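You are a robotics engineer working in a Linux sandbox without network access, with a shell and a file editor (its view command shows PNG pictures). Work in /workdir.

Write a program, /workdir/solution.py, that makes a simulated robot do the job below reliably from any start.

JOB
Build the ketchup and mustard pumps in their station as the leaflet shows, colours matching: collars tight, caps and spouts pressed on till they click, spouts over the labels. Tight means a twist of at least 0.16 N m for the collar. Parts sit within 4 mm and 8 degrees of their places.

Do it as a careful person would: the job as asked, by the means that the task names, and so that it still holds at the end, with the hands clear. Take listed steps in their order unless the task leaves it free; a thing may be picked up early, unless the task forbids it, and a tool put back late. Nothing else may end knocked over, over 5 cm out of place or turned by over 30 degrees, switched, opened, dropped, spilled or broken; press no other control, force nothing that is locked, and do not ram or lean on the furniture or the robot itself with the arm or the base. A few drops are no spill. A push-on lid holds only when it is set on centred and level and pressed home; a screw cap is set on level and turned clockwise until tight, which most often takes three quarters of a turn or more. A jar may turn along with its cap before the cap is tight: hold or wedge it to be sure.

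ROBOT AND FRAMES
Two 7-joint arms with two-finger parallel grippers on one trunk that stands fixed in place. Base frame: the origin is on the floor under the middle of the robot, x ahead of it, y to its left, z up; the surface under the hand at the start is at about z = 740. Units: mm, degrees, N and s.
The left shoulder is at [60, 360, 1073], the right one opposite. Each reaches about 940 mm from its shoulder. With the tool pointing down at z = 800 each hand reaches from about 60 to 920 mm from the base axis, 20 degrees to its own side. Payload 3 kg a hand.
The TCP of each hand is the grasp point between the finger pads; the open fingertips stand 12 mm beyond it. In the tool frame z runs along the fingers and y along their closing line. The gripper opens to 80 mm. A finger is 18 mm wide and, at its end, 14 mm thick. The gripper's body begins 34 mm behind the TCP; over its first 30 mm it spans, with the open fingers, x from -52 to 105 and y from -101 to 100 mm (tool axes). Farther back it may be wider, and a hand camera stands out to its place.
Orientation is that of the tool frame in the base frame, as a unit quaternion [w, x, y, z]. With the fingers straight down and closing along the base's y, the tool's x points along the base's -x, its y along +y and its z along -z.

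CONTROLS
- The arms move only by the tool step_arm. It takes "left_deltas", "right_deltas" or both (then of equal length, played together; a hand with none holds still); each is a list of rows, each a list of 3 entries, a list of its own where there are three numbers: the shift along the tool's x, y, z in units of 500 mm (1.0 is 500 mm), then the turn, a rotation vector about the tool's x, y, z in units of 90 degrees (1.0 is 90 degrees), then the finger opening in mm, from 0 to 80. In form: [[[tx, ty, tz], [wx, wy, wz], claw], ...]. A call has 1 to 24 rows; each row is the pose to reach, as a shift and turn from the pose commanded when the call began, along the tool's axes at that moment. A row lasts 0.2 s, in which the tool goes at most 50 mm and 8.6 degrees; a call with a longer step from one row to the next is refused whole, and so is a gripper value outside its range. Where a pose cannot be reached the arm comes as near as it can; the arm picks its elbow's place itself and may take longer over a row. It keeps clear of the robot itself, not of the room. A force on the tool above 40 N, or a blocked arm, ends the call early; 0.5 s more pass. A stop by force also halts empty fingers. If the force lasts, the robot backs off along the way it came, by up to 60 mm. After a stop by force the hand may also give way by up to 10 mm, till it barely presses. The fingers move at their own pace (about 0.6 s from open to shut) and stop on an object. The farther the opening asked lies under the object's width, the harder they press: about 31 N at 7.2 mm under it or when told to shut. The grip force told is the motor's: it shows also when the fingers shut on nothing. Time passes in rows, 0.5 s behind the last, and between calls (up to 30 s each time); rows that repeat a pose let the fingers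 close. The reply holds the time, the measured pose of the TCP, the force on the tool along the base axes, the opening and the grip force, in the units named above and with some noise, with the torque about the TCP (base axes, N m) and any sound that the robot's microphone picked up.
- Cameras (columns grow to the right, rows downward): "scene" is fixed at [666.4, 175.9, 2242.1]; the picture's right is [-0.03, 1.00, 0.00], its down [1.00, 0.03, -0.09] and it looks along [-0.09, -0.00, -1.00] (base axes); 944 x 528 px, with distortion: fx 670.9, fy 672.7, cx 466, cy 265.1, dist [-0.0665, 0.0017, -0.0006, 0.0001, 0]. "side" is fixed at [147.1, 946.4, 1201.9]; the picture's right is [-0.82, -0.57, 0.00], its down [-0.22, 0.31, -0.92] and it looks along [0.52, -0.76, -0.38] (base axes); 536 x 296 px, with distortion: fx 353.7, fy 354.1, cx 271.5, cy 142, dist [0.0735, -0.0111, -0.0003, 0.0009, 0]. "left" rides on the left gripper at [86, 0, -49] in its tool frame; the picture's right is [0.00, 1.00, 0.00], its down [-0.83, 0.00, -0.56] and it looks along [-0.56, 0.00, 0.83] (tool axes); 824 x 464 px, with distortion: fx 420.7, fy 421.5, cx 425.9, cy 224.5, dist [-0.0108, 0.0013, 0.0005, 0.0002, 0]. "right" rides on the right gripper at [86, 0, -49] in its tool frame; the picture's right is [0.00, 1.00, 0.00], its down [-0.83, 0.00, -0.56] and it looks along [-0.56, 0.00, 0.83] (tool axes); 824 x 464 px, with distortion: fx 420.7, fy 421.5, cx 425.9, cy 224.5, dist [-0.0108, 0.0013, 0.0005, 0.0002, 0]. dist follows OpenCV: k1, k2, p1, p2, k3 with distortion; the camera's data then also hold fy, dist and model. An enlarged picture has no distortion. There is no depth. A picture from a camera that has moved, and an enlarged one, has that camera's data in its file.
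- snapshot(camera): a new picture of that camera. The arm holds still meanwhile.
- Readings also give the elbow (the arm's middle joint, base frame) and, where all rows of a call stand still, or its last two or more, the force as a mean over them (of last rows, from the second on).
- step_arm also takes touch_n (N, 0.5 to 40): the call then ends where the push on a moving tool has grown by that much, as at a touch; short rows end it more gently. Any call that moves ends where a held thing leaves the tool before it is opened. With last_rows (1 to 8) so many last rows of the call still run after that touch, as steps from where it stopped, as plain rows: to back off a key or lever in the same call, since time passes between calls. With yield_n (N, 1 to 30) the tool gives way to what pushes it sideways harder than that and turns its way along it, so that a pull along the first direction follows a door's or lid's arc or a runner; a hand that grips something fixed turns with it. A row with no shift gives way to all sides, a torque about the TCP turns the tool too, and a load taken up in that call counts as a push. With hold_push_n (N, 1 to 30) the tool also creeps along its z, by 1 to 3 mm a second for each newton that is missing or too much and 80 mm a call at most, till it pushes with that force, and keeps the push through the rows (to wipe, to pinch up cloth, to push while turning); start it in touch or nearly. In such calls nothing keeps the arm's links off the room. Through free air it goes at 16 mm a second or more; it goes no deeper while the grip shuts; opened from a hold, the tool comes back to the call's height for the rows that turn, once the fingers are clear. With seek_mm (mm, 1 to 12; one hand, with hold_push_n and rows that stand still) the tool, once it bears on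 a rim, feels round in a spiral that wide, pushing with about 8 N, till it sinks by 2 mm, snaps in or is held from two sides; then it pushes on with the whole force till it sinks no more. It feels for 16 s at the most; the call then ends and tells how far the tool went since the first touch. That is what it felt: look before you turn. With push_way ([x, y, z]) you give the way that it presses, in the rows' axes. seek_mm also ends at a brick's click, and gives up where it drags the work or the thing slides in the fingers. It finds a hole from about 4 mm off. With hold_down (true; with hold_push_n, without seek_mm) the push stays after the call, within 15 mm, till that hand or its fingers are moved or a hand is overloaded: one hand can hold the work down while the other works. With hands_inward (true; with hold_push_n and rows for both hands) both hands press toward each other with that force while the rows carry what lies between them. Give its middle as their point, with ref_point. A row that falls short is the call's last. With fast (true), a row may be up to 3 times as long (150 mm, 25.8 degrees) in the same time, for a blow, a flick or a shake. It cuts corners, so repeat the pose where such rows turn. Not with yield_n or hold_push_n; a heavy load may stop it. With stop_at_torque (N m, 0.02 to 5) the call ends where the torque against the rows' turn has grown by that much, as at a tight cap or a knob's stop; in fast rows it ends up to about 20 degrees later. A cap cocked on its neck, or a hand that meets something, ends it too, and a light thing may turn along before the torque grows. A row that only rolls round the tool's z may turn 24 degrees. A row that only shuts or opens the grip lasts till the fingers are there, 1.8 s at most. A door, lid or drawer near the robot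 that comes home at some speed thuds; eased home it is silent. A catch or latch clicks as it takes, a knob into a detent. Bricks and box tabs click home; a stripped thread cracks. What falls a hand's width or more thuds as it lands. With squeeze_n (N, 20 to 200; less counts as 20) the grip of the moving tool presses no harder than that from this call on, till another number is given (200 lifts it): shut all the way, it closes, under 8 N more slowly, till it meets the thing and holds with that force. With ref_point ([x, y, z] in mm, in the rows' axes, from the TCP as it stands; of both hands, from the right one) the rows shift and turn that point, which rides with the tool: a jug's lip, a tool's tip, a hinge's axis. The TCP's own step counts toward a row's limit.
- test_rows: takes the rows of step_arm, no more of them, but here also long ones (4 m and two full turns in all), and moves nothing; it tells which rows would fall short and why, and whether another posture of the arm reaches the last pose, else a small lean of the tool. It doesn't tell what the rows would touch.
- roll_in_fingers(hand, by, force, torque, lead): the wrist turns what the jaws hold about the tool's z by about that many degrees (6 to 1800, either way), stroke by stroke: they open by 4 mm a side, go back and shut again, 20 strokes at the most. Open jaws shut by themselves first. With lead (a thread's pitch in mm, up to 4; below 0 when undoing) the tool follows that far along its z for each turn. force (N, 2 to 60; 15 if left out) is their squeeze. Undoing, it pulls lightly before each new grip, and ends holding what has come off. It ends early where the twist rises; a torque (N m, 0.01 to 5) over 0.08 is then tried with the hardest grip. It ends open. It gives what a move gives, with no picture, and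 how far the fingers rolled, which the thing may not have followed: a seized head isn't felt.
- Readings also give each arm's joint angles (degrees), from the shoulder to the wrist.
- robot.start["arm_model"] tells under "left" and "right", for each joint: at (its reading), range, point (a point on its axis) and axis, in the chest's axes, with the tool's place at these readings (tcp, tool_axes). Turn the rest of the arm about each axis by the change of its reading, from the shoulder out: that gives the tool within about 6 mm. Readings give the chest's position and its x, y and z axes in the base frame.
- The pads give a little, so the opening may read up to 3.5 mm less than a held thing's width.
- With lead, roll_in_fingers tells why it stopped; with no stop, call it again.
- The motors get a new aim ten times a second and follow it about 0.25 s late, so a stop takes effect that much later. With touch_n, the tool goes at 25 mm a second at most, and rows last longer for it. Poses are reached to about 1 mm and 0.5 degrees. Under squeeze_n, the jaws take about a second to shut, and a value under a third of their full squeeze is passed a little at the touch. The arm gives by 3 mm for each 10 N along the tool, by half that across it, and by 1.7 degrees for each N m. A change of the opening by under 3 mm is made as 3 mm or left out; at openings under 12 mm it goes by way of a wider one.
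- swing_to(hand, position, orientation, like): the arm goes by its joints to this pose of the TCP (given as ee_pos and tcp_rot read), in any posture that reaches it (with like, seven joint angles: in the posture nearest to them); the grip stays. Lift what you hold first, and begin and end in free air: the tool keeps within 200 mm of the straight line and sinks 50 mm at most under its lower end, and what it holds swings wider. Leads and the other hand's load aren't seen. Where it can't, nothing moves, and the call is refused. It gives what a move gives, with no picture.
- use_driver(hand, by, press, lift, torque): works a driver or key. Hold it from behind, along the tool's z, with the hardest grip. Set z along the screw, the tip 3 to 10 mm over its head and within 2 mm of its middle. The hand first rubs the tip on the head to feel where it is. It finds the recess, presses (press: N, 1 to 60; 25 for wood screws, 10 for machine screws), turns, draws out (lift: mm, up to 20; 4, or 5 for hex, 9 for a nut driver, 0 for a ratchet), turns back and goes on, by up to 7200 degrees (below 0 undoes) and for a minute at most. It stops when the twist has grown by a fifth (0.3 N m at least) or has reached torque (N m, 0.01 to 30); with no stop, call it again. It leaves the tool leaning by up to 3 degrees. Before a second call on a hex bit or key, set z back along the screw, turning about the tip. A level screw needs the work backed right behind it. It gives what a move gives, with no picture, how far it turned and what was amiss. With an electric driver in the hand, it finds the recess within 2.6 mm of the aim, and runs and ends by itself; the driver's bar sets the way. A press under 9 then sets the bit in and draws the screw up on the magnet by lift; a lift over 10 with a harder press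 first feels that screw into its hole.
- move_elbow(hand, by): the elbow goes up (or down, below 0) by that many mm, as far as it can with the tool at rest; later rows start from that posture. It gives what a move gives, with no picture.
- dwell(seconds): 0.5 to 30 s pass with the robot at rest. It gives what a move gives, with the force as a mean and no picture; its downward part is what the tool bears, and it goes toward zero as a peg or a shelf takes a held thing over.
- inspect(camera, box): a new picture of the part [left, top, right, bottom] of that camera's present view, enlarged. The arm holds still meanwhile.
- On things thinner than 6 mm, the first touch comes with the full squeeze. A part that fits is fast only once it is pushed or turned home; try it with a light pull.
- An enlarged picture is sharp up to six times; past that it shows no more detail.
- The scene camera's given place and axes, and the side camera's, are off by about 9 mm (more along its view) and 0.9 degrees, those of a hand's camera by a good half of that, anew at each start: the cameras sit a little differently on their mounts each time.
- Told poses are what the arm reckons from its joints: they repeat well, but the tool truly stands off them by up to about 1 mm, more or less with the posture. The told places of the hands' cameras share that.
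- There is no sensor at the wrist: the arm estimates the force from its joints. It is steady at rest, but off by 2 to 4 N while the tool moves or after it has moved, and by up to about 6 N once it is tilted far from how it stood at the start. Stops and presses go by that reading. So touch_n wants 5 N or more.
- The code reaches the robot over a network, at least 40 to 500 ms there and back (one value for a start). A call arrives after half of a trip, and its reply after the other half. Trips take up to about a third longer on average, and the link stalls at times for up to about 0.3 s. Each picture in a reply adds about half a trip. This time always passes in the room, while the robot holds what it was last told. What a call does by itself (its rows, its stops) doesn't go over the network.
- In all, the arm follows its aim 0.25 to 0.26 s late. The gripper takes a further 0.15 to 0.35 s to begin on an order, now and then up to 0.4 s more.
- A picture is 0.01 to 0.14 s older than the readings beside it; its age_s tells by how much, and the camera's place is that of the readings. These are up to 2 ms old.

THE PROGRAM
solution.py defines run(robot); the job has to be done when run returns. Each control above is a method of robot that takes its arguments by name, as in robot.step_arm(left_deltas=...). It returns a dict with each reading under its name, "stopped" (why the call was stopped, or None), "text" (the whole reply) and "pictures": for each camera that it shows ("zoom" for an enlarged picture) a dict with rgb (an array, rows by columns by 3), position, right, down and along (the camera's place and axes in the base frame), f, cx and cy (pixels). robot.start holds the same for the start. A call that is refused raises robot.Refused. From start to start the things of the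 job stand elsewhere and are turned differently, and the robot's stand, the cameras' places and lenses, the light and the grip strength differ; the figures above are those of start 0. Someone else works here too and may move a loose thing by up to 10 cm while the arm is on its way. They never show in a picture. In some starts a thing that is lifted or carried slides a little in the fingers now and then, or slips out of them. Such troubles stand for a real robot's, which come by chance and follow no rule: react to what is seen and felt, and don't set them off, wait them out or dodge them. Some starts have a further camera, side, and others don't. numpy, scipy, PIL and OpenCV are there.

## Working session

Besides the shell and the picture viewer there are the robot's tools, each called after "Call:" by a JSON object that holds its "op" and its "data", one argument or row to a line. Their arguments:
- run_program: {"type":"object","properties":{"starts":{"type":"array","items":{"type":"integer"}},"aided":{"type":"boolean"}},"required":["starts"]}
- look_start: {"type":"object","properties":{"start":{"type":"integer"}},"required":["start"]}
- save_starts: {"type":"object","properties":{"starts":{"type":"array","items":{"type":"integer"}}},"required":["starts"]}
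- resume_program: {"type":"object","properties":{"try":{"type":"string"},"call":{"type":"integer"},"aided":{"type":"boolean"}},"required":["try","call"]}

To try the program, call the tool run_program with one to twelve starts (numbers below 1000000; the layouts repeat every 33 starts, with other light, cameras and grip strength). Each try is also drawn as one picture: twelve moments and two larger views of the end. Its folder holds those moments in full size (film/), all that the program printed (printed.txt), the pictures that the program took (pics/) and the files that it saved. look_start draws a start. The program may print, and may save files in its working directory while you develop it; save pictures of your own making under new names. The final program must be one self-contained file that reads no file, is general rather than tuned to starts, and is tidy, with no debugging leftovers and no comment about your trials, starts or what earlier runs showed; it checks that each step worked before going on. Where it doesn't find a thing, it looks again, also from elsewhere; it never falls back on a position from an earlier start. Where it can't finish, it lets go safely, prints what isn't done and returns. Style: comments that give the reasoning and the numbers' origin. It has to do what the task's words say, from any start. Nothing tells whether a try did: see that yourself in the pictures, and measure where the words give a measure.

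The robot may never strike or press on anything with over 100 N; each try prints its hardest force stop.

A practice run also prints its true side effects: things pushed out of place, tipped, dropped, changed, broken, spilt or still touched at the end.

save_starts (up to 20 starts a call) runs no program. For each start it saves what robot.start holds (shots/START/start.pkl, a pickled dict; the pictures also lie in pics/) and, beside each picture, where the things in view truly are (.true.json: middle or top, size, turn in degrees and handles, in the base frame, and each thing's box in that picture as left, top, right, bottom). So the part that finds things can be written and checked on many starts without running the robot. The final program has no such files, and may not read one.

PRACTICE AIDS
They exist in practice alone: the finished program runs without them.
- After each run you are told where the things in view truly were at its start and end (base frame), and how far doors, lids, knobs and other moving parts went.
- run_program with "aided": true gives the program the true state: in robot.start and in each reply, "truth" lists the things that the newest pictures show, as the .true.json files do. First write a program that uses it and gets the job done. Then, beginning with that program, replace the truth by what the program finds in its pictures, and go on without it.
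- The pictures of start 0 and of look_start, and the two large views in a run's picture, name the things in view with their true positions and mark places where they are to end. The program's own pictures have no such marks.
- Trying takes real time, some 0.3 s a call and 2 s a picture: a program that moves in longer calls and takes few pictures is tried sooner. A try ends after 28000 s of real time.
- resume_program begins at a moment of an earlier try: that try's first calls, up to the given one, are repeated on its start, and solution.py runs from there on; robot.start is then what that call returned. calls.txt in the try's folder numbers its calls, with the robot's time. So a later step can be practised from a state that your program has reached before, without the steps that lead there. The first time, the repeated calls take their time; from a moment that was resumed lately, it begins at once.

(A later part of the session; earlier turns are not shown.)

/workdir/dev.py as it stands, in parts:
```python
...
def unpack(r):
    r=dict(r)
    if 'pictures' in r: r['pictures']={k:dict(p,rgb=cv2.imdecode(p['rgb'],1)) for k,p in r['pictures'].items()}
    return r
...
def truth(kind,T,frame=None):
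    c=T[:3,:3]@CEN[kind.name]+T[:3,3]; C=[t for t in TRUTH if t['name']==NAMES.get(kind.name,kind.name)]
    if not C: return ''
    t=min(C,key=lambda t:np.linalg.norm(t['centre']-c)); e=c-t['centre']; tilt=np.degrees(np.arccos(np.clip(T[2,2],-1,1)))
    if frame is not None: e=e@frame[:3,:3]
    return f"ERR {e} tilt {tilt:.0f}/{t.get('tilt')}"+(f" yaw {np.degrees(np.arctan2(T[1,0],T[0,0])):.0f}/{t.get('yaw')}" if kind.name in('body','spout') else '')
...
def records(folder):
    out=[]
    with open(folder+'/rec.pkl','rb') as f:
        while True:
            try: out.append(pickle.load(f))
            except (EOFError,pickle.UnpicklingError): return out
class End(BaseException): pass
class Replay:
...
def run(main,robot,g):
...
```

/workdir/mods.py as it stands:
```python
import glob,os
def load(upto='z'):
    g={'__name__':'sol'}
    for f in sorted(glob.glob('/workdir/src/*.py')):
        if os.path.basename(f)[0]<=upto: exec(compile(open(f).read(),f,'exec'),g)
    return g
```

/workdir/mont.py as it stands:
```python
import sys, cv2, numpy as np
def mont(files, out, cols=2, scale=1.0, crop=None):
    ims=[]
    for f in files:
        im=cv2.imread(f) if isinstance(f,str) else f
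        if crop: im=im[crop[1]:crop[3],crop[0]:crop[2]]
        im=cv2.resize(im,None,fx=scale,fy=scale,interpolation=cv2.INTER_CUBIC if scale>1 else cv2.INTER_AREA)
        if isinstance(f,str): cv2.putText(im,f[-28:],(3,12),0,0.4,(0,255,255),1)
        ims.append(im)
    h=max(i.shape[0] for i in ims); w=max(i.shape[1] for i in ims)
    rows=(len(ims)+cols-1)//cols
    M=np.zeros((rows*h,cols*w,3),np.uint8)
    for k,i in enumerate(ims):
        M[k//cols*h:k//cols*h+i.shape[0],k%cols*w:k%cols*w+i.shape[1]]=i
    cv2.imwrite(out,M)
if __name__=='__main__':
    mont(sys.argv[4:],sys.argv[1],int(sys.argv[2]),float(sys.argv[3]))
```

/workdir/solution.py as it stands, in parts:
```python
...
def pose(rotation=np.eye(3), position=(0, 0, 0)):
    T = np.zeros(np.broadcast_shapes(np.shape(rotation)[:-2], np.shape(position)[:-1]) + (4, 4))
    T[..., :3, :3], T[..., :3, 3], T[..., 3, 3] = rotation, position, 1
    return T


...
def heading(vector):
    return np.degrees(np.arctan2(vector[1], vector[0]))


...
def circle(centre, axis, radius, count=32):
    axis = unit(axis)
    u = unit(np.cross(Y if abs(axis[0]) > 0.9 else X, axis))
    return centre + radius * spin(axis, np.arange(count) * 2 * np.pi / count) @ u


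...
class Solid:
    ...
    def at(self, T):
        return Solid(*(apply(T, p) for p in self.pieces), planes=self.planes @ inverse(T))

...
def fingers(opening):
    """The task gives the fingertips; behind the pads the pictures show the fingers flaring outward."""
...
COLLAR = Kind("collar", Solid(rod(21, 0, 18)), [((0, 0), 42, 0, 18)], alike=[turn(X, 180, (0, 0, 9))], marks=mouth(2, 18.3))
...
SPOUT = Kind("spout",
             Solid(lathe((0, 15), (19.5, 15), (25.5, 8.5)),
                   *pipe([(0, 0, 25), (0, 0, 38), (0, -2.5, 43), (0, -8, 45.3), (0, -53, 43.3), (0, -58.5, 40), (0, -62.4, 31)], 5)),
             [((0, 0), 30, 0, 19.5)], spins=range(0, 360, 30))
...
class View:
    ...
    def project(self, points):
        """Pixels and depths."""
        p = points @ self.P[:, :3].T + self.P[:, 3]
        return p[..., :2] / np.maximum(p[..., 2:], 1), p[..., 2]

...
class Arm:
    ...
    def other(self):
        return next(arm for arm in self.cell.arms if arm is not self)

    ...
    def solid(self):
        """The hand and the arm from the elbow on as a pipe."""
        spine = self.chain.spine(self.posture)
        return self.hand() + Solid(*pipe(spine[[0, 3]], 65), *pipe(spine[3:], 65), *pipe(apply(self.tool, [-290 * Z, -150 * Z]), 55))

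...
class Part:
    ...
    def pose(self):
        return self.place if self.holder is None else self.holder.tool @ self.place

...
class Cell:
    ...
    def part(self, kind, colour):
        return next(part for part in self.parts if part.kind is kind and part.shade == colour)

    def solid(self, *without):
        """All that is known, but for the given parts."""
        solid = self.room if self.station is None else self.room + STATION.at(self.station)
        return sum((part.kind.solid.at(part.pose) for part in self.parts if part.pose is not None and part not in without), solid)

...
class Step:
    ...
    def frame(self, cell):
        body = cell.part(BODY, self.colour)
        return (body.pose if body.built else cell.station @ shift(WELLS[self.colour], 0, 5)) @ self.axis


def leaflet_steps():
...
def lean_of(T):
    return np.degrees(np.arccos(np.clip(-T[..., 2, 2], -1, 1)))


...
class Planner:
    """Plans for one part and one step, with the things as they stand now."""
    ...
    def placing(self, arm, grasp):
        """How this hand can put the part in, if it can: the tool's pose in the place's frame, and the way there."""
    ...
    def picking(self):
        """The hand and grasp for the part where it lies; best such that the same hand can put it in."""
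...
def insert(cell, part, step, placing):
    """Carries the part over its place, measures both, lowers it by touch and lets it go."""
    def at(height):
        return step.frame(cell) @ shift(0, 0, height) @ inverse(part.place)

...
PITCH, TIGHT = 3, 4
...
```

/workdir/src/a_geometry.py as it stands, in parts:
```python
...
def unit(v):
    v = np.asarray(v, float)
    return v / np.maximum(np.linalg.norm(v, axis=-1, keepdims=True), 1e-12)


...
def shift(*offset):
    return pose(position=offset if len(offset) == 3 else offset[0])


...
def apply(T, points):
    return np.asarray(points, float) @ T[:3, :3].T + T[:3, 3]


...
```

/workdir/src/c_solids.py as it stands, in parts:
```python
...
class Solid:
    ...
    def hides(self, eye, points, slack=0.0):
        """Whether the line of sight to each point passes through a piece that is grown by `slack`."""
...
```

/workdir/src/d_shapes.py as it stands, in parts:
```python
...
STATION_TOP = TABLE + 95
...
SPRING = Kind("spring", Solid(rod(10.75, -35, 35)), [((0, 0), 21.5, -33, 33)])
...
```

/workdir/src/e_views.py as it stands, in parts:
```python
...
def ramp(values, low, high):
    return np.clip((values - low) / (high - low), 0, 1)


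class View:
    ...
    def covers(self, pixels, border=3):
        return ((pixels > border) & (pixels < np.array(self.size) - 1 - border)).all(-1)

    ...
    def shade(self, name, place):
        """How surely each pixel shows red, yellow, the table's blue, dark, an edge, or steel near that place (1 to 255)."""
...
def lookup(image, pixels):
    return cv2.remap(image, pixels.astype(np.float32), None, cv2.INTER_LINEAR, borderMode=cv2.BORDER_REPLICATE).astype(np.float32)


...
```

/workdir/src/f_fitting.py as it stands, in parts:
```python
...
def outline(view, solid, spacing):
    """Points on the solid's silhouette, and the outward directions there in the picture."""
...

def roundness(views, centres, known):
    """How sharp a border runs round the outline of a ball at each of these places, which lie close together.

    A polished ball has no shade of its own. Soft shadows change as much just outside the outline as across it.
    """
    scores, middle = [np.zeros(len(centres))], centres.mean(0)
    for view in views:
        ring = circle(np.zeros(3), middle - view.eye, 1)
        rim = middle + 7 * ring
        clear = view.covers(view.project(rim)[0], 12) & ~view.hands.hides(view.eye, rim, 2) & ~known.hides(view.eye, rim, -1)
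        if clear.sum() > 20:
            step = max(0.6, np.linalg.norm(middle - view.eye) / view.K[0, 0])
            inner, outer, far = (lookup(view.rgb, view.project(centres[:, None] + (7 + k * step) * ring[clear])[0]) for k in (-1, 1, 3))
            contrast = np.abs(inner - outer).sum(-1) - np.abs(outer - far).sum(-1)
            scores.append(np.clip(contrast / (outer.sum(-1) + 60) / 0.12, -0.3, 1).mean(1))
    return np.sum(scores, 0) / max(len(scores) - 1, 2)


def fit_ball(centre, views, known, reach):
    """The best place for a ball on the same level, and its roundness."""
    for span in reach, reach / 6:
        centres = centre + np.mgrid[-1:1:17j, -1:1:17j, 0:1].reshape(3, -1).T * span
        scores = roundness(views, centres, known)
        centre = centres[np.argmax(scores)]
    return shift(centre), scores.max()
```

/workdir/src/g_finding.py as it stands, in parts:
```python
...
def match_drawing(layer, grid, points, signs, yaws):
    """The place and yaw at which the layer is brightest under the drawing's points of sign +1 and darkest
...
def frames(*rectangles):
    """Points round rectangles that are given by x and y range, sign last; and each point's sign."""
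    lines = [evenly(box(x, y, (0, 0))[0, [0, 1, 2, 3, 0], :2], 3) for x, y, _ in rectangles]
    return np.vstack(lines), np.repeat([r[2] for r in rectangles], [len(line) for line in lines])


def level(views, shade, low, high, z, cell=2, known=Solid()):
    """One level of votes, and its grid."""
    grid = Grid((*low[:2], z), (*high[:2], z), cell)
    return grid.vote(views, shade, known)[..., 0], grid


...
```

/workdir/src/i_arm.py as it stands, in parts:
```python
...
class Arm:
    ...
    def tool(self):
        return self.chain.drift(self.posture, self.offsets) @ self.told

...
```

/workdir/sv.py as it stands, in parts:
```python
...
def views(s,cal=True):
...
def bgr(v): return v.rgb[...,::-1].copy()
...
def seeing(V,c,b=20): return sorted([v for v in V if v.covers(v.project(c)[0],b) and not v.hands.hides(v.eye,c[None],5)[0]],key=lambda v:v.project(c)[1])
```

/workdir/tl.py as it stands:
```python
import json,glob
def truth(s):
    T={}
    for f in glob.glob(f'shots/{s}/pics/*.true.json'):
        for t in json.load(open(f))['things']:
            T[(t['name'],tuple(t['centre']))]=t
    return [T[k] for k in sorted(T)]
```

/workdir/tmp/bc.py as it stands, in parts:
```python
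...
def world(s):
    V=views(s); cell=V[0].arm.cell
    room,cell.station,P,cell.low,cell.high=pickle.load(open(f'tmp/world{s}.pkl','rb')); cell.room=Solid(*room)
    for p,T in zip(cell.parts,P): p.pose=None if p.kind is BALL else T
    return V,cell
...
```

```bash
cd /workdir; cat > rp.py <<'E'
"""Replays a recorded run through ITS OWN solution.py; hooks can grab state. run(folder, hooks={name:fn(orig)->new}, upto)"""
import dev,numpy as np,cv2,re,pickle,os
cv2.setNumThreads(1); np.set_printoptions(precision=1,suppress=True,linewidth=170)
def load(folder):
    g={'__name__':'sol'}; exec(compile(open(folder+'/solution.py').read(),'sol','exec'),g); g['log']=lambda *a:None; g['truth']=lambda *a:''; g['print']=lambda *a:None; return g
def play(g,folder,upto=10**9):
    try: g['_run'](dev.Replay(folder,upto))
    except dev.End as e: print(e)
E
cat > tmp/grab.py <<'E'
import sys; sys.path.insert(0,'.')
import rp,dev,pickle,numpy as np
f=sys.argv[1]; g=rp.load(f); out=[]
o=g['calibrate']
def cal(arms,views):
    o(arms,views); pickle.dump([(a.camera,a.offsets) for a in arms],open(f+'/cal.pkl','wb')); raise dev.End('cal')
g['calibrate']=cal; rp.play(g,f)
E
for s in 6 10 11; do python tmp/grab.py runs/026_start$s; done
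cat >> sv.py <<'E'
def run_views(f):
    """all views of a run by call number, each with .truth (newest) and .reading"""
    rec=dev.records(f); cell=Cell(SimpleNamespace(start=rec[0][2])); out={}; A={a.side:a for a in cell.arms}; tr=[]
    for a,c in zip(cell.arms,pickle.load(open(f+'/cal.pkl','rb'))): a.camera,a.offsets=c
    for i,(n,k,r) in enumerate(rec):
        if isinstance(r,str): continue
        if 'left_ee_pos' in r: cell.reading=r
        if n=='snapshot' and k['camera']!='scene':
            a=A[k['camera']]; v=out[i]=View(dev.unpack(r)['pictures'][a.side],a,fingers(a.gap).at(a.tool)+a.other.solid()); v.truth=r.get('truth',[]); v.reading=cell.reading
    return out
def crop(v,c,half=16,n=128):
    p,d=v.project(np.array(c,float)); k=n/(2*half*v.K[0,0]/d); M=np.array([[k,0,n/2-k*p[0]],[0,k,n/2-k*p[1]]])
    return cv2.warpAffine(bgr(v),M,(n,n),flags=cv2.INTER_CUBIC),M
def dots(im,M,v,pts,col=(0,255,0)):
    for p in v.project(pts)[0]@M[:,:2].T+M[:,2]: cv2.circle(im,(int(p[0]*8),int(p[1]*8)),6,col,-1,cv2.LINE_AA,3)
    return im
E
cat > tmp/v5.py <<'E'
import sys; sys.path.insert(0,'.')
from sv import *
ims=[]
for s,items in ((10,[(132,512,271,747),(139,808,252,747),(146,558,-309,755),(149,558,-309,755),(198,647,165,747),(201,647,165,747),(653,512,271,747)]),(11,[(141,776,205,747),(148,810,-224,747),(151,810,-224,747),(185,479,-261,747),(188,479,-261,747)])):
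    V=run_views(f'runs/026_start{s}')
    for i,*c in items:
        im,M=crop(V[i],c,16,200); ims.append(dots(im,M,V[i],circle(np.array(c,float),c-V[i].eye,7,16)))
V23=views(23); c=[t for t in tl.truth(23) if t['name']=='valve ball']; print([t['centre'] for t in c])
c=np.array([756.9,-284.8,755]); ims+=[crop(v,c,25,200)[0] for v in seeing(V23,c)[:6]]
mont(ims,'tmp/m.png',6)
E
python tmp/v5.py
```

```text
cal
cal
cal
[[503.0, -77.0, 747.0], [601.0, 60.0, 747.0], [761.0, -290.0, 755.0], [818.0, -336.0, 755.0]]
```

View /workdir/tmp/m.png

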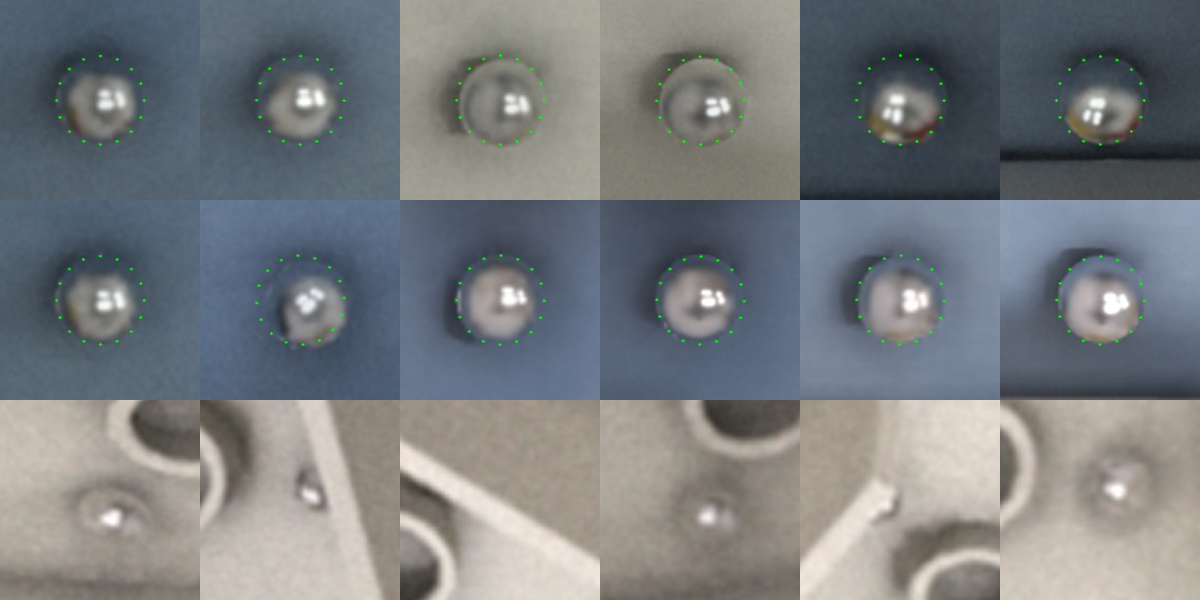

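```bash
cd /workdir; python - <<'E'
s=open('src/f_fitting.py').read()
i=s.index('def roundness')
s=s[:i]+'''def roundness(views, centres, known):
    """How sharp a border runs round a ball at each of these places, which lie close together.

    A polished ball has no shade of its own, and its outline mirrors the ground that lies behind it. What shows is
    the line on which it mirrors the horizon. Soft shadows change as much just outside that line as across it.
    """
    scores, middle = [np.zeros(len(centres))], centres.mean(0)
    for view in views:
        horizon = 7 * unit(unit(view.eye - middle) + circle(np.zeros(3), Z, 1))
        clear = in_sight(view, middle + horizon, known)
        if clear.sum() > 20:
            step = max(0.6, np.linalg.norm(middle - view.eye) / view.K[0, 0]) * unit(horizon - horizon.mean(0))
            inner, outer, far = (lookup(view.rgb, view.project(centres[:, None] + (horizon + k * step)[clear])[0]) for k in (-1, 1, 3))
            contrast = np.abs(inner - outer).sum(-1) - np.abs(outer - far).sum(-1)
            scores.append(np.clip(contrast / (outer.sum(-1) + 60) / 0.2, -0.3, 1).mean(1))
    return np.sum(scores, 0) / max(len(scores) - 1, 1)


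def in_sight(view, points, known):
    return view.covers(view.project(points)[0], 12) & ~view.hands.hides(view.eye, points, 2) & ~known.hides(view.eye, points, -1)


def glints(views, centre, known):
    """For each view that has the place in sight, how surely a lamp glints there: a white spot that is brighter
    than all on a ring of 3.5 mm round it. Edges, corners and tubes have none."""
    found = []
    for view in views:
        if in_sight(view, centre[None] + 4 * Z, known)[0]:
            ring = circle(np.zeros(3), centre - view.eye, 1)
            spots = centre + np.mgrid[-4.5:4.6:0.5, -4.5:4.6:0.5].reshape(2, -1).T @ ring[[0, 8]]
            white = lookup(view.rgb, view.project(spots[:, None] + np.vstack([np.zeros(3), 3.5 * ring]))[0]).min(-1)
            found.append(ramp(np.max((white[:, 0] - white[:, 1:].max(1)) / (white[:, 0] + 20)), 0.02, 0.15))
    return found


def fit_ball(centre, views, known, reach):
    """The best place for a ball on the same level, and its roundness."""
    for span in reach, reach / 6:
        centres = centre + np.mgrid[-1:1:17j, -1:1:17j, 0:1].reshape(3, -1).T * span
        scores = roundness(views, centres, known)
        centre = centres[np.argmax(scores)]
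    return shift(centre), scores.max()
'''
open('src/f_fitting.py','w').write(s)
E
cat > tmp/bf.py <<'E'
import sys; sys.path.insert(0,'.'); sys.path.insert(0,'tmp')
from bc import *
if sys.argv[1]=='close':
  for s,items in ((10,[(132,512,271,747),(139,808,252,747),(146,558,-309,755),(149,558,-309,755),(198,647,165,747),(201,647,165,747),(653,512,271,747)]),(11,[(141,776,205,747),(148,810,-224,747),(151,810,-224,747),(185,479,-261,747),(188,479,-261,747)])):
    V=run_views(f'runs/026_start{s}')
    for i,*c in items:
        T,sc=fit_ball(np.array(c)+[1.,2,0],[V[i]],Solid(),6); print(i,T[:3,3]-c,round(sc,2),glints([V[i]],T[:3,3],Solid()))
else:
  for s in map(int,sys.argv[1:]):
    V,cell=world(s); known=cell.solid(); tr=[np.array(t['centre'],float) for t in tl.truth(s) if t['name']=='valve ball']; out=[]
    for c in tr:
        T,sc=fit_ball(c+[2,-2,0],V,known,6); g=glints(V,T[:3,3],known); out.append(f'{np.linalg.norm(T[:3,3]-c):.1f} r{sc:.2f} g{np.mean(g):.2f}/{len(g)}{"*"*int(c[2]>750)}')
    print(s,*out,sep=' | ')
E
python tmp/bf.py close;(python tmp/bf.py 0 1 2 3 4 5 6 7 8 9 > tmp/o1 & python tmp/bf.py 10 11 12 13 14 16 17 22 23 > tmp/o2; wait); cat tmp/o1 tmp/o2
```

```text
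132 [-0.5  0.2  0. ] 0.96 [np.float32(1.0)]
139 [-0.4  0.4  0. ] 0.86 [np.float32(1.0)]
146 [1.8 0.1 0. ] 0.5 [np.float32(1.0)]
149 [-4.1  0.   0. ] 0.59 [np.float32(1.0)]
198 [ 0.6 -0.1  0. ] 0.81 [np.float32(1.0)]
201 [0.8 1.  0. ] 0.83 [np.float32(1.0)]
653 [-0.5  0.1  0. ] 0.96 [np.float32(1.0)]
141 [3.  0.6 0. ] 0.81 [np.float32(1.0)]
148 [-0.5  0.   0. ] 0.87 [np.float32(1.0)]
151 [-1.  -0.5  0. ] 0.86 [np.float32(1.0)]
185 [0.2 0.1 0. ] 0.5 [np.float32(1.0)]
188 [0.2 0.1 0. ] 0.79 [np.float32(1.0)]
0 | 1.5 r0.62 g1.00/8 | 1.2 r0.59 g1.00/9 | 0.5 r0.65 g1.00/6 | 2.6 r0.40 g1.00/9*
1 | 0.5 r0.77 g1.00/7 | 1.3 r0.67 g1.00/6 | 0.6 r0.71 g1.00/8 | 0.8 r0.80 g1.00/6
2 | 0.4 r0.56 g1.00/6 | 0.7 r0.57 g1.00/9 | 0.5 r0.74 g1.00/7 | 1.0 r0.76 g1.00/3
3 | 1.1 r0.70 g1.00/7 | 1.4 r0.73 g1.00/7 | 1.5 r0.79 g0.99/10 | 1.5 r0.78 g1.00/10
4 | 1.3 r0.54 g1.00/6 | 2.4 r0.83 g1.00/9 | 2.6 r0.78 g1.00/10 | 1.3 r0.83 g1.00/12
5 | 0.8 r0.68 g1.00/5 | 0.2 r0.67 g1.00/4 | 1.6 r0.70 g1.00/7 | 1.6 r0.85 g1.00/4
6 | 1.2 r0.64 g1.00/10 | 1.4 r0.66 g1.00/14 | 5.6 r0.41 g0.86/3 | 1.0 r0.52 g1.00/3
7 | 1.2 r0.69 g1.00/5 | 0.6 r0.71 g1.00/6 | 0.5 r0.64 g1.00/6 | 1.6 r0.62 g1.00/7
8 | 2.6 r0.46 g1.00/6* | 1.2 r0.38 g1.00/9* | 2.9 r0.32 g1.00/6* | 1.5 r0.35 g1.00/7*
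9 | 1.3 r0.59 g1.00/6 | 0.5 r0.61 g1.00/6 | 0.4 r0.66 g1.00/6 | 1.6 r0.70 g1.00/7
10 | 0.1 r0.79 g1.00/6 | 1.6 r0.39 g1.00/6* | 0.5 r0.75 g1.00/8 | 0.2 r0.85 g1.00/10
11 | 2.1 r0.52 g1.00/11 | 2.6 r0.68 g1.00/12 | 1.3 r0.85 g1.00/11 | 1.2 r0.63 g0.92/13
12 | 1.7 r0.62 g1.00/11 | 1.0 r0.64 g1.00/15 | 2.8 r0.42 g1.00/12* | 3.2 r0.40 g1.00/13*
13 | 0.2 r0.68 g1.00/14 | 1.0 r0.60 g1.00/15 | 0.7 r0.66 g1.00/14 | 1.9 r0.29 g0.97/12*
14 | 2.0 r0.66 g1.00/7 | 1.7 r0.52 g1.00/11 | 0.5 r0.61 g1.00/14 | 2.8 r0.33 g1.00/13*
16 | 0.9 r0.75 g1.00/8 | 0.8 r0.63 g1.00/6 | 2.3 r0.61 g0.96/14 | 3.2 r0.31 g0.99/11*
17 | 1.3 r0.61 g1.00/10 | 0.5 r0.83 g1.00/8 | 0.8 r0.76 g1.00/9 | 5.2 r0.27 g0.83/8*
22 | 1.0 r0.81 g1.00/12 | 1.8 r0.73 g0.98/12 | 0.7 r0.84 g1.00/12 | 1.6 r0.76 g1.00/13
23 | 0.5 r0.60 g1.00/14 | 0.7 r0.68 g0.92/13 | 0.4 r0.37 g1.00/11* | 2.1 r0.46 g0.57/7*
```

```bash
cd /workdir; python - <<'E'
s=open('src/f_fitting.py').read()
i=s.index('def roundness'); j=s.index('def in_sight')
s=s[:i]+'''def roundness(views, centres, known):
    """How sharp a border runs round a ball at each of these places, which lie close together.

    A polished ball has no shade of its own. On a rack its outline shows; on the table, the line on which it
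    mirrors the horizon. Soft shadows change as much just outside such a line as across it.
    """
    scores, middle = [np.zeros(len(centres))], centres.mean(0)
    for view in views:
        sight = unit(view.eye - middle)
        for line in circle(np.zeros(3), sight, 7), 7 * unit(sight + circle(np.zeros(3), Z, 1)):
            clear = in_sight(view, middle + line, known)
            if clear.sum() > 20:
                step = max(0.6, np.linalg.norm(middle - view.eye) / view.K[0, 0]) * unit(line - line.mean(0))
                inner, outer, far = (lookup(view.rgb, view.project(centres[:, None] + (line + k * step)[clear])[0]) for k in (-1, 1, 3))
                contrast = np.abs(inner - outer).sum(-1) - np.abs(outer - far).sum(-1)
                scores.append(np.clip(contrast / (outer.sum(-1) + 60) / 0.15, -0.3, 1).mean(1))
    return np.sum(scores, 0) / max(len(scores) - 1, 2)


'''+s[j:]
open('src/f_fitting.py','w').write(s)
E
python tmp/bf.py close;(python tmp/bf.py 0 1 2 3 4 5 6 7 8 9 > tmp/o1 & python tmp/bf.py 10 11 12 13 14 16 17 22 23 > tmp/o2; wait); cat tmp/o1 tmp/o2 | sed 's/ g1.00//g'
```

```text
132 [-0.6  0.4  0. ] 0.59 [np.float32(1.0)]
139 [-0.6  0.4  0. ] 0.58 [np.float32(1.0)]
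146 [1.1 0.5 0. ] 0.43 [np.float32(1.0)]
149 [1.  0.4 0. ] 0.44 [np.float32(1.0)]
198 [ 0.5 -0.6  0. ] 0.72 [np.float32(1.0)]
201 [0.6 0.5 0. ] 0.7 [np.float32(1.0)]
653 [-0.5 -0.1  0. ] 0.61 [np.float32(1.0)]
141 [2.2 1.4 0. ] 0.58 [np.float32(1.0)]
148 [-0.5  0.1  0. ] 0.66 [np.float32(1.0)]
151 [-0.9 -0.2  0. ] 0.72 [np.float32(1.0)]
185 [0.5 0.2 0. ] 0.51 [np.float32(1.0)]
188 [0.2 0.  0. ] 0.81 [np.float32(1.0)]
0 | 0.8 r0.57/8 | 0.9 r0.50/9 | 0.4 r0.50/6 | 1.0 r0.42/9*
1 | 0.6 r0.56/7 | 0.5 r0.58/6 | 0.4 r0.55/8 | 0.8 r0.72/6
2 | 0.2 r0.48/6 | 0.5 r0.50/9 | 0.6 r0.68/7 | 1.8 r0.52/3
3 | 0.8 r0.57/7 | 0.4 r0.56/7 | 1.3 r0.60 g0.99/10 | 1.2 r0.61/10
4 | 1.0 r0.53/6 | 1.7 r0.63/9 | 2.1 r0.62/10 | 0.9 r0.61/12
5 | 0.8 r0.55/5 | 0.5 r0.52/4 | 1.3 r0.56/7 | 1.4 r0.60/4
6 | 1.2 r0.54/10 | 1.2 r0.59/14 | 2.4 r0.40/3 | 1.0 r0.43/3
7 | 0.8 r0.66/5 | 0.2 r0.62/6 | 0.2 r0.62/6 | 1.4 r0.51/7
8 | 2.4 r0.33/7* | 0.7 r0.43/9* | 0.8 r0.35/6* | 0.3 r0.37/7*
9 | 1.0 r0.55/6 | 0.4 r0.55/6 | 0.0 r0.56/6 | 1.1 r0.56/7
10 | 0.1 r0.59/6 | 1.1 r0.38/6* | 0.3 r0.56/8 | 0.4 r0.64/10
11 | 0.5 r0.49/11 | 1.8 r0.56/12 | 1.0 r0.70/11 | 0.8 r0.51 g0.92/13
12 | 1.2 r0.54/11 | 0.6 r0.54/15 | 0.8 r0.43/12* | 2.0 r0.35/13*
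13 | 0.2 r0.52/14 | 0.4 r0.50/15 | 0.3 r0.56/14 | 1.0 r0.37 g0.97/12*
14 | 2.4 r0.50/7 | 0.9 r0.51/11 | 1.1 r0.54/14 | 1.3 r0.42/13*
16 | 1.2 r0.58/8 | 0.6 r0.50/6 | 1.5 r0.54 g0.95/14 | 2.2 r0.37 g0.99/11*
17 | 0.4 r0.50/10 | 0.3 r0.68/8 | 0.7 r0.60/9 | 1.0 r0.38 g0.81/8*
22 | 0.7 r0.64/12 | 1.7 r0.59 g0.97/12 | 0.4 r0.69/12 | 1.4 r0.62/13
23 | 0.6 r0.56/14 | 0.9 r0.53 g0.92/13 | 0.4 r0.29/11* | 0.8 r0.51 g0.67/6*
```

```bash
cd /workdir; cat > tmp/v6.py <<'E'
import sys; sys.path.insert(0,'.')
from sv import *
ims=[]
for s,items in ((10,[234,237,243,248,251,263,290,298]),(11,[212,215,222,240])):
    V=run_views(f'runs/026_start{s}')
    for i in items:
        v=V[i]; t=min([t for t in v.truth if t['name']=='spring'],key=lambda t:np.linalg.norm(t['centre']-v.tool[:3,3])); c=np.array(t['centre'],float)
        im,M=crop(v,c,50,210); sh=cv2.cvtColor(cv2.warpAffine(v.shade('steel',c),M,(210,210)),cv2.COLOR_GRAY2BGR)
        if t['tilt']<3: dots(sh,M,v,outline(v,SPRING.shown.at(shift(c)),3)[0])
        ims.append(np.vstack([im,sh]))
print(t)
mont(ims,'tmp/m.png',6)
E
python tmp/v6.py
```

```text
{'name': 'spring', 'centre': [737.0, -53.0, 775.0], 'size': [22.0, 21.0, 70.0], 'yaw': 23.0, 'tilt': 34, 'foot_top_z': [738.0, 812.0]}
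```

View /workdir/tmp/m.png

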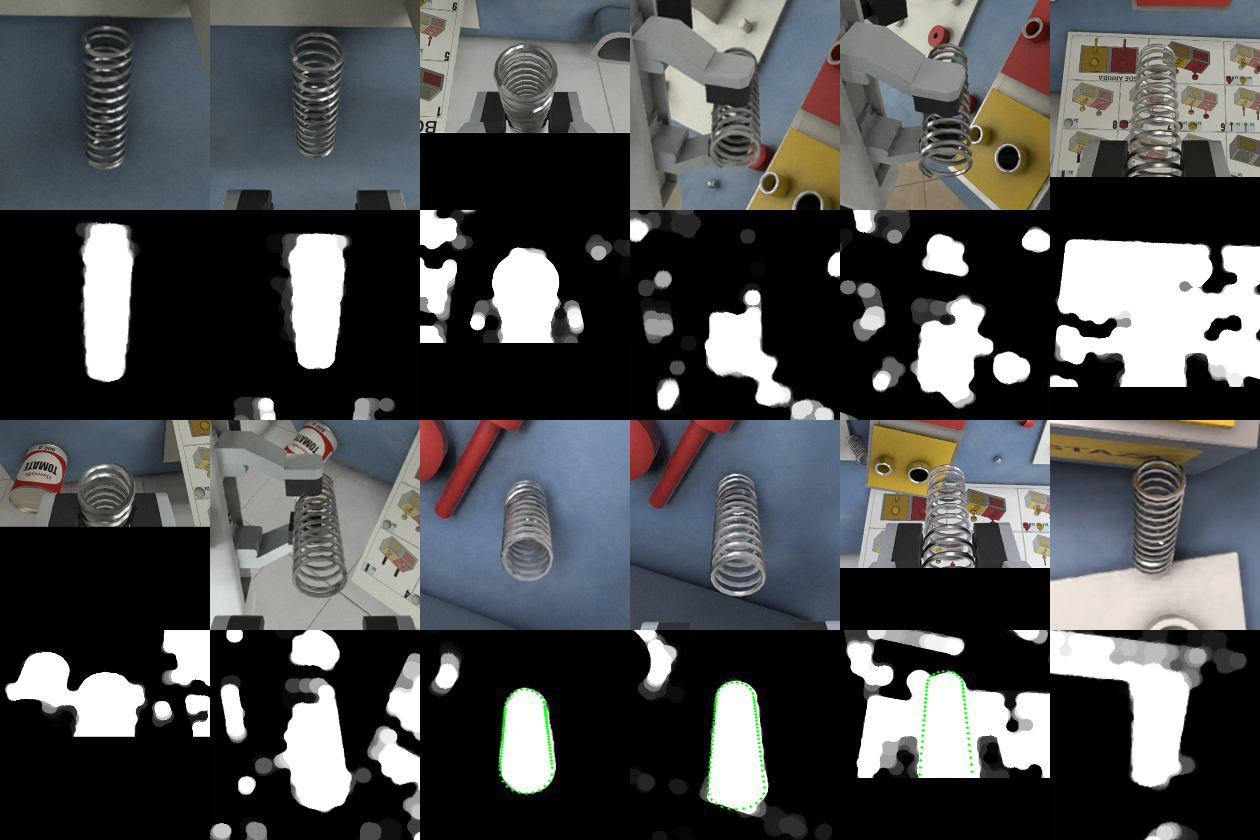

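```bash
cd /workdir; grep -E "^\[(64[0-8]|66[0-7]) " runs/026_start11/log.txt | cut -c1-210; cat > tmp/v7.py <<'E'
import sys; sys.path.insert(0,'.')
from sv import *
V=run_views('runs/026_start11')
mont([bgr(V[i]) for i in (645,663,608,611,620,590) if i in V][:4],'tmp/m.png',2,0.8)
E
python tmp/v7.py;  grep -vE "(swing_to|dwell|step_arm|turned|pump red|pump yellow)" runs/026_start6/log.txt | cut -c1-170 | sed -n '13,60p' | grep -E "found|PRINT"
```

```text
[640 1104s] right step_arm [601.5 -67.6 762.7] F [-1.7 -0.6  0.4] M [  2. -16.   5.] gap 45.4 
[641 1105s] right step_arm [601.8 -67.6 761.5] F [-1.  -0.1  0.2] M [2. 1. 5.] gap 34.7 
[642 1107s] right step_arm [ 602.1  -68.2 1040.9] F [-1.3 -0.5 -1.5] M [  3. -17.   8.] gap 34.7 
[643 1110s] right swing_to [ 722.9   63.9 1040.5] F [0.1 0.2 1.3] M [-13.  24.   7.] gap 34.7 
[644 1111s] right dwell [ 722.7   63.8 1040.7] F [0.3 0.  1.4] M [-13.  26.   7.] gap 34.7 
[645 1111s] held yellow cap 0.58 change [-2.4 -0.   3.1] [ 0.1  2.9 -0.2] before ERR [-0.1  0.8 -1.1] tilt 0/2 after ERR [-2.5  0.8  2. ] tilt 3/2
[645 1111s] pump yellow [718.6  46.9 839.8] 0.0 moved [0. 0. 0.] 0.0 ERR [1.6 2.  0.3] tilt 0/0 yaw -12/-14.0
[645 1111s] PRINT yellow pump's cap: the yellow pump isn't where it was
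[646 1112s] right swing_to [ 719.1   63.1 1040.2] F [ 0.5 -0.2 -0.9] M [-7.  9.  9.] gap 34.7 
[647 1113s] right dwell [ 719.1   63.  1040.7] F [ 0.4  0.1 -1.1] M [-9. 10.  9.] gap 34.7 
[648 1113s] held yellow cap 0.6 change [-2.6 -0.   3. ] [0.1 0.9 0.1] before ERR [-2.2 -0.1  3.1] tilt 0/1 after ERR [-4.8 -0.1  6. ] tilt 1/1
[648 1113s] pump yellow [718.6  46.9 839.8] 0.0 moved [0. 0. 0.] 0.0 ERR [1.6 2.  0.3] tilt 0/0 yaw -12/-14.0
[648 1113s] PRINT yellow pump's cap: the yellow pump isn't where it was
[660 1123s] held yellow cap 0.57 change [0.1 0.  1.3] [0.  2.4 0. ] before ERR [-6.6  0.8  4.5] tilt 0/3 after ERR [-6.5  0.8  5.8] tilt 2/3
[660 1123s] pump yellow [717.3  44.9 839.8] 0.62 moved [-1.4 -2.  -0. ] 1.6 ERR [ 0.2 -0.1  0.3] tilt 0/0 yaw -14/-14.0
[661 1125s] right step_arm [712.7  58.5 944.3] F [-0.3  0.6 -0.1] M [-12.   9.   4.] gap 34.7 
[662 1126s] right dwell [712.6  58.5 944.3] F [-0.4  0.7  0. ] M [-13.  10.   4.] gap 34.7 
[663 1126s] pump yellow [717.2  45.1 839.5] 0.8 moved [-0.1  0.2 -0.3] 0.2 ERR [ 0.1  0.1 -0. ] tilt 0/0 yaw -14/-14.0
[664 1127s] right step_arm [712.8  58.9 927.6] F [ 0.4  1.4 -0.1] M [-31.  15.   2.] gap 34.7 
[665 1129s] right step_arm [713.2  59.2 921.7] F [0.3 0.3 0.8] M [-10.   5.   1.] gap 34.7 stopped in row 1 (right hand): the force on the tool changed by as much as was asked; the commanded pose now lies on th
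[666 1130s] right step_arm [713.   58.8 921.6] F [0.  0.5 0.8] M [-18.  16.   4.] gap 34.7 stopped in row 1 (right hand): the force on the tool changed by as much as was asked; the commanded pose now lies on th
[666 1130s] excess 10.1
[667 1147s] right step_arm [713.3  58.4 921.4] F [0.6 0.4 7.8] M [-18.  27.  -2.] gap 34.7  the right tool went since the first touch: [-0.1, -0.5, -0.2]
[667 1147s] excess after seek 9.9
[667 1147s] PRINT yellow pump's cap: the yellow cap didn't go in
[80 96s] found steel ball [ 682.  -340.5  747. ] [  0.   0. 100.] 0.61 ERR [ 215.  -118.5    0. ] tilt 0/0
[80 96s] found steel ball [544.2   2.3 747. ] [  0.   0. 100.] 0.58 ERR [0.2 0.3 0. ] tilt 0/0
[80 96s] found steel ball [648.1 575.1 747. ] [  0.   0. 100.] 0.54 ERR [-0.9 -2.9  0. ] tilt 0/0
[80 96s] found steel ball [ 466.9 -222.   747. ] [  0.   0. 100.] 0.54 ERR [-0.1 -0.   0. ] tilt 0/0
[135 210s] PRINT red pump's barrel ball: the steel ball lies otherwise than it seemed from afar
[138 214s] PRINT red pump's barrel ball: no hand gets at the steel ball
[146 234s] PRINT red pump's barrel ball: the steel ball lies otherwise than it seemed from afar
[175 265s] PRINT yellow pump's barrel ball: no hand gets at the steel ball
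[179 281s] PRINT yellow pump's barrel ball: the steel ball isn't where it was
[200 306s] found steel ball [ 682.8 -340.9  747. ] [  0.   0. 100.] 0.5 ERR [ 215.8 -118.9    0. ] tilt 0/0
[200 306s] found steel ball [ 476.3 -230.8  747. ] [  0.   0. 100.] 0.37 ERR [ 9.3 -8.8  0. ] tilt 0/0
[200 306s] found steel ball [ 715.9 -326.1  747. ] [  0.   0. 100.] 0.32 ERR [ 248.9 -104.1    0. ] tilt 0/0
[200 306s] PRINT yellow pump's barrel ball: no hand gets at the steel ball
[200 306s] PRINT yellow pump's barrel ball: no hand gets at the steel ball
[204 336s] PRINT yellow pump's barrel ball: the steel ball isn't where it was
[225 362s] found steel ball [ 682.8 -341.4  747. ] [  0.   0. 100.] 0.53 ERR [ 215.8 -119.4    0. ] tilt 0/0
[225 362s] found steel ball [ 782.7 -144.2  755. ] [  0.   0. 100.] 0.41 ERR [315.7  77.8   8. ] tilt 0/0
[225 362s] found steel ball [ 477.5 -229.9  747. ] [  0.   0. 100.] 0.36 ERR [10.5 -7.9  0. ] tilt 0/0
[225 362s] PRINT yellow pump's barrel ball: no hand gets at the steel ball
```

View /workdir/tmp/m.png

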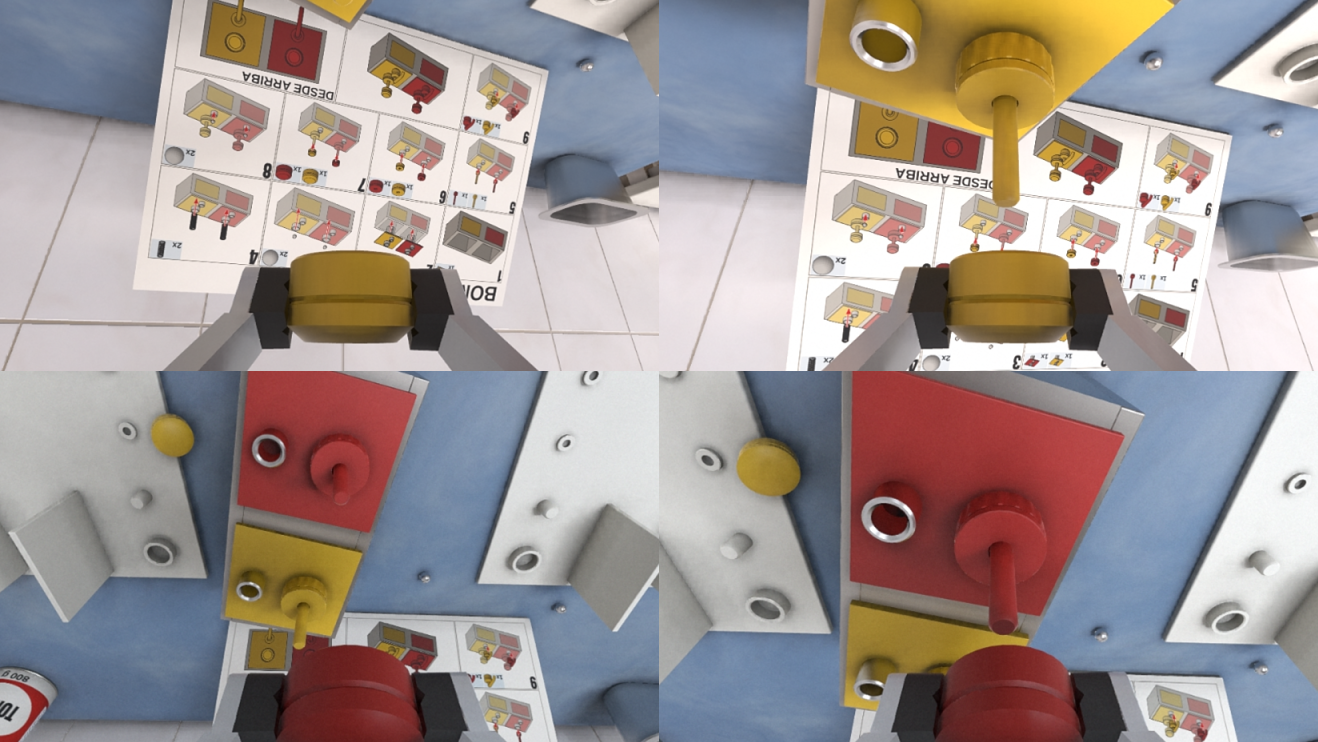

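```bash
cd /workdir
tail -n 12 t_plan.py; cat > tmp/p5.py <<'E'
import sys; sys.path.insert(0,'.')
from t_plan import *
for s in 0,14:
    cell=world(s); steps=leaflet_steps()
    for st_ in steps[:14]:
        c=[p for p in cell.parts if p.kind is st_.kind and not p.built and p.shade in(st_.colour,'steel')]
        T=st_.frame(cell)@shift(0,0,TIGHT if st_.kind is COLLAR else st_.seat); c[0].pose=T; c[0].built=True
    step=steps[14]; part=cell.part(SPOUT,'red'); P=Planner(cell,part,step); print(s,'station',cell.station[:3,3],heading(cell.station[:,0]),'spout',part.pose[:3,3],part.pose[:3,2],part.pose[:3,1],len(P.placeable))
    import collections
    for a in cell.arms:
        ok=[g for g in P.placeable if P.placing(a,g)]
        print(a.side,len(ok),collections.Counter((round(lean_of(g.tool)),round(heading(g.tool[:3,0]))) for g in ok))
    pl=P.picking(); print(pl.arm.side,pl.cost,pl.grasp.tool)
E
time python tmp/p5.py
```

```text
        else:
            pl=P.placing(plan.arm,plan.grasp); txt+=f' {plan.arm.side[0]}{lean_of(part.pose@plan.grasp.tool):.0f}'
            a,g=plan.arm,plan.grasp; txt+='!'*(plan.least<0)
            while not pl:
                m=P.handing_over(a,g); txt+='>H' if m else '>STUCK'
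                if not m: break
                a,g=a.other,m.grasp; pl=P.placing(a,g)
            txt+=f'>{lean_of(pl.gate):.0f}' if pl else ''
            txt+=f' c{plan.cost:.1f}'
        if time.time()-t>3: txt+=f' t{time.time()-t:.0f}'
        out+=[txt]*bool(plan is None or plan.cost>2.5 or time.time()-t>3); part.pose=step.frame(cell)@shift(0,0,step.seat); part.built=True
    print(s,' | '.join(out),flush=True)
0 station [736.6 133.5 835. ] 97.31189899078123 spout [528.5 511.5 769.1] [ 0.2 -0.9 -0.4] [-1.  -0.2  0. ] 19
left 17 Counter({(0, 75): 4, (0, 90): 4, (0, 105): 4, (0, 60): 3, (0, 120): 2})
right 0 Counter()
left 12.130528640477266 [[-0.3 -0.  -1.   0. ]
 [ 0.  -1.   0.   0. ]
 [-1.   0.   0.3  9.8]
 [ 0.   0.   0.   1. ]]
14 station [704.5 176.9 835. ] 173.01551682757488 spout [662.9 520.2 769.6] [-0.8  0.5 -0.4] [0.5 0.9 0. ] 19
left 19 Counter({(0, 75): 4, (0, 90): 4, (0, 105): 4, (0, 60): 3, (0, 120): 2, (15, 60): 1, (15, 120): 1})
right 0 Counter()
left 12.099022394272028 [[ 0.5  0.  -0.9  0. ]
 [ 0.   1.   0.   0. ]
 [ 0.9  0.   0.5  9.8]
 [ 0.   0.   0.   1. ]]
real	0m33.250s
user	0m33.222s
sys	0m0.180s
```

```bash
cd /workdir; cat > tmp/s1.py <<'E'
import sys; sys.path.insert(0,'.')
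from sv import *
for f,a,b,c in (('runs/026_start10',170,189,(644,65)),('runs/026_start10',654,675,(644,65)),('runs/026_start10',686,707,(644,65)),('runs/026_start11',458,480,(653,59))):
    V=run_views(f); vs=[v for i,v in V.items() if a<=i<=b]; c=np.array(c)
    drawing = frames(((-132, 132), (-62, 62), 1), ((-116, -16), (-50, 50), 1), ((16, 116), (-50, 50), 1),((-126, 126), (-56, 56), -1), ((-7, 7), (-50, 50), -1), ((-140, 140), (-70, 70), -1))
    L=level(vs,'edge',c-250,c+250,STATION_TOP,1.5)
    T,con=match_drawing(*L,*drawing,range(0,180,3)); print(len(vs),T[:3,3],heading(T[:,0]),con)
    drawing = frames(((-132, 132), (-62, 62), 1), ((-140, 140), (-70, 70), -1),((-100, -32), (-34, 34), -1), ((32, 100), (-34, 34), -1))
    T,con=match_drawing(*L,*drawing,range(0,180,3)); print('   outer',T[:3,3],heading(T[:,0]),con)
for s in 0,3,7,23:
    vs=views(s); tr=[x for x in tl.truth(s) if x['name']=='sauce station'][0]; L=level(vs,'edge',(440,-500),(965,600),STATION_TOP,1.5)
    T,con=match_drawing(*L,*drawing,range(0,180,3)); print(s,'   outer',T[:3,3]-tr['centre'],heading(T[:,0])-tr['yaw'],con)
E
python tmp/s1.py
cat > tmp/c1.py <<'E'
import sys; sys.path.insert(0,'.'); sys.path.insert(0,'tmp')
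from bc import *
V,cell=world(23); p=cell.part(COLLAR,'yellow'); print(p.pose); c=apply(p.pose,COLLAR.middle)
ims=[crop(v,c,35,150) for v in seeing(V,c)[:8]]
V,cell=world(0); t=[t for t in tl.truth(0) if t['name']=='collar']; print(t); c=np.array(min(t,key=lambda t:t['centre'][1])['centre'],float); ims+=[crop(v,c,45,150) for v in seeing(V,c)[:8]]
ims+=[ims[0]*0]*(-len(ims)%8)
for s in 5,16:
    V,cell=world(s); t=[t for t in tl.truth(s) if t['name']=='plunger']; c=np.array(max(t,key=lambda t:t['centre'][1])['centre'],float); print(c); ims+=[crop(v,c,70,150) for v in seeing(V,c)[:8]]; ims+=[ims[0]*0]*(-len(ims)%8)
mont(ims,'tmp/m.png',8)
E
python tmp/c1.py
```

```text
6 [621.   64.3 835. ] 0.7357867900689375 0.17689562629542166
   outer [643.7  64.4 835. ] 1.1098525772575307 0.4730730911721441
6 [621.  63. 835.] 0.3365393631231943 0.16719759411389803
   outer [643.3  63.8 835. ] 0.9420511864145391 0.4067098808491016
6 [621.2  63.1 835. ] 0.6368282474580996 0.17659492059175566
   outer [643.3  63.8 835. ] 0.9539186428697224 0.42188462303118274
6 [767.4  37.3 835. ] -1.101899503652461 0.11245703265826529
   outer [653.6  59.5 835. ] 167.11440199232482 0.38689269176856683
0    outer [-0.3 -0.4 48. ] 0.2630033031279311 0.5835847918538885
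3    outer [ 0.5 -0.5 48. ] 179.8555580276745 0.6200950019288042
7    outer [ 0.4 -1.  48. ] 179.73264721000828 0.6172488477330647
23    outer [-1.   1.2 48. ] -0.3976933258346662 0.5603796505963167
[[  -0.4   -0.9    0.4  540.6]
 [  -0.9    0.4    0.1 -377. ]
 [  -0.2   -0.3   -0.9  762.6]
 [   0.     0.     0.     1. ]]
[{'name': 'collar', 'centre': [458.0, 468.0, 749.0], 'size': [42.0, 42.0, 18.0], 'yaw': -54.0, 'tilt': 0, 'foot_top_z': [740.0, 758.0], 'box': [714, 16, 781, 74]}, {'name': 'collar', 'centre': [463.0, -73.0, 749.0], 'size': [42.0, 42.0, 18.0], 'yaw': 79.0, 'tilt': 0, 'foot_top_z': [740.0, 758.0], 'box': [62, 19, 130, 76]}]
[809. 117. 749.]
[443. 286. 746.]
```

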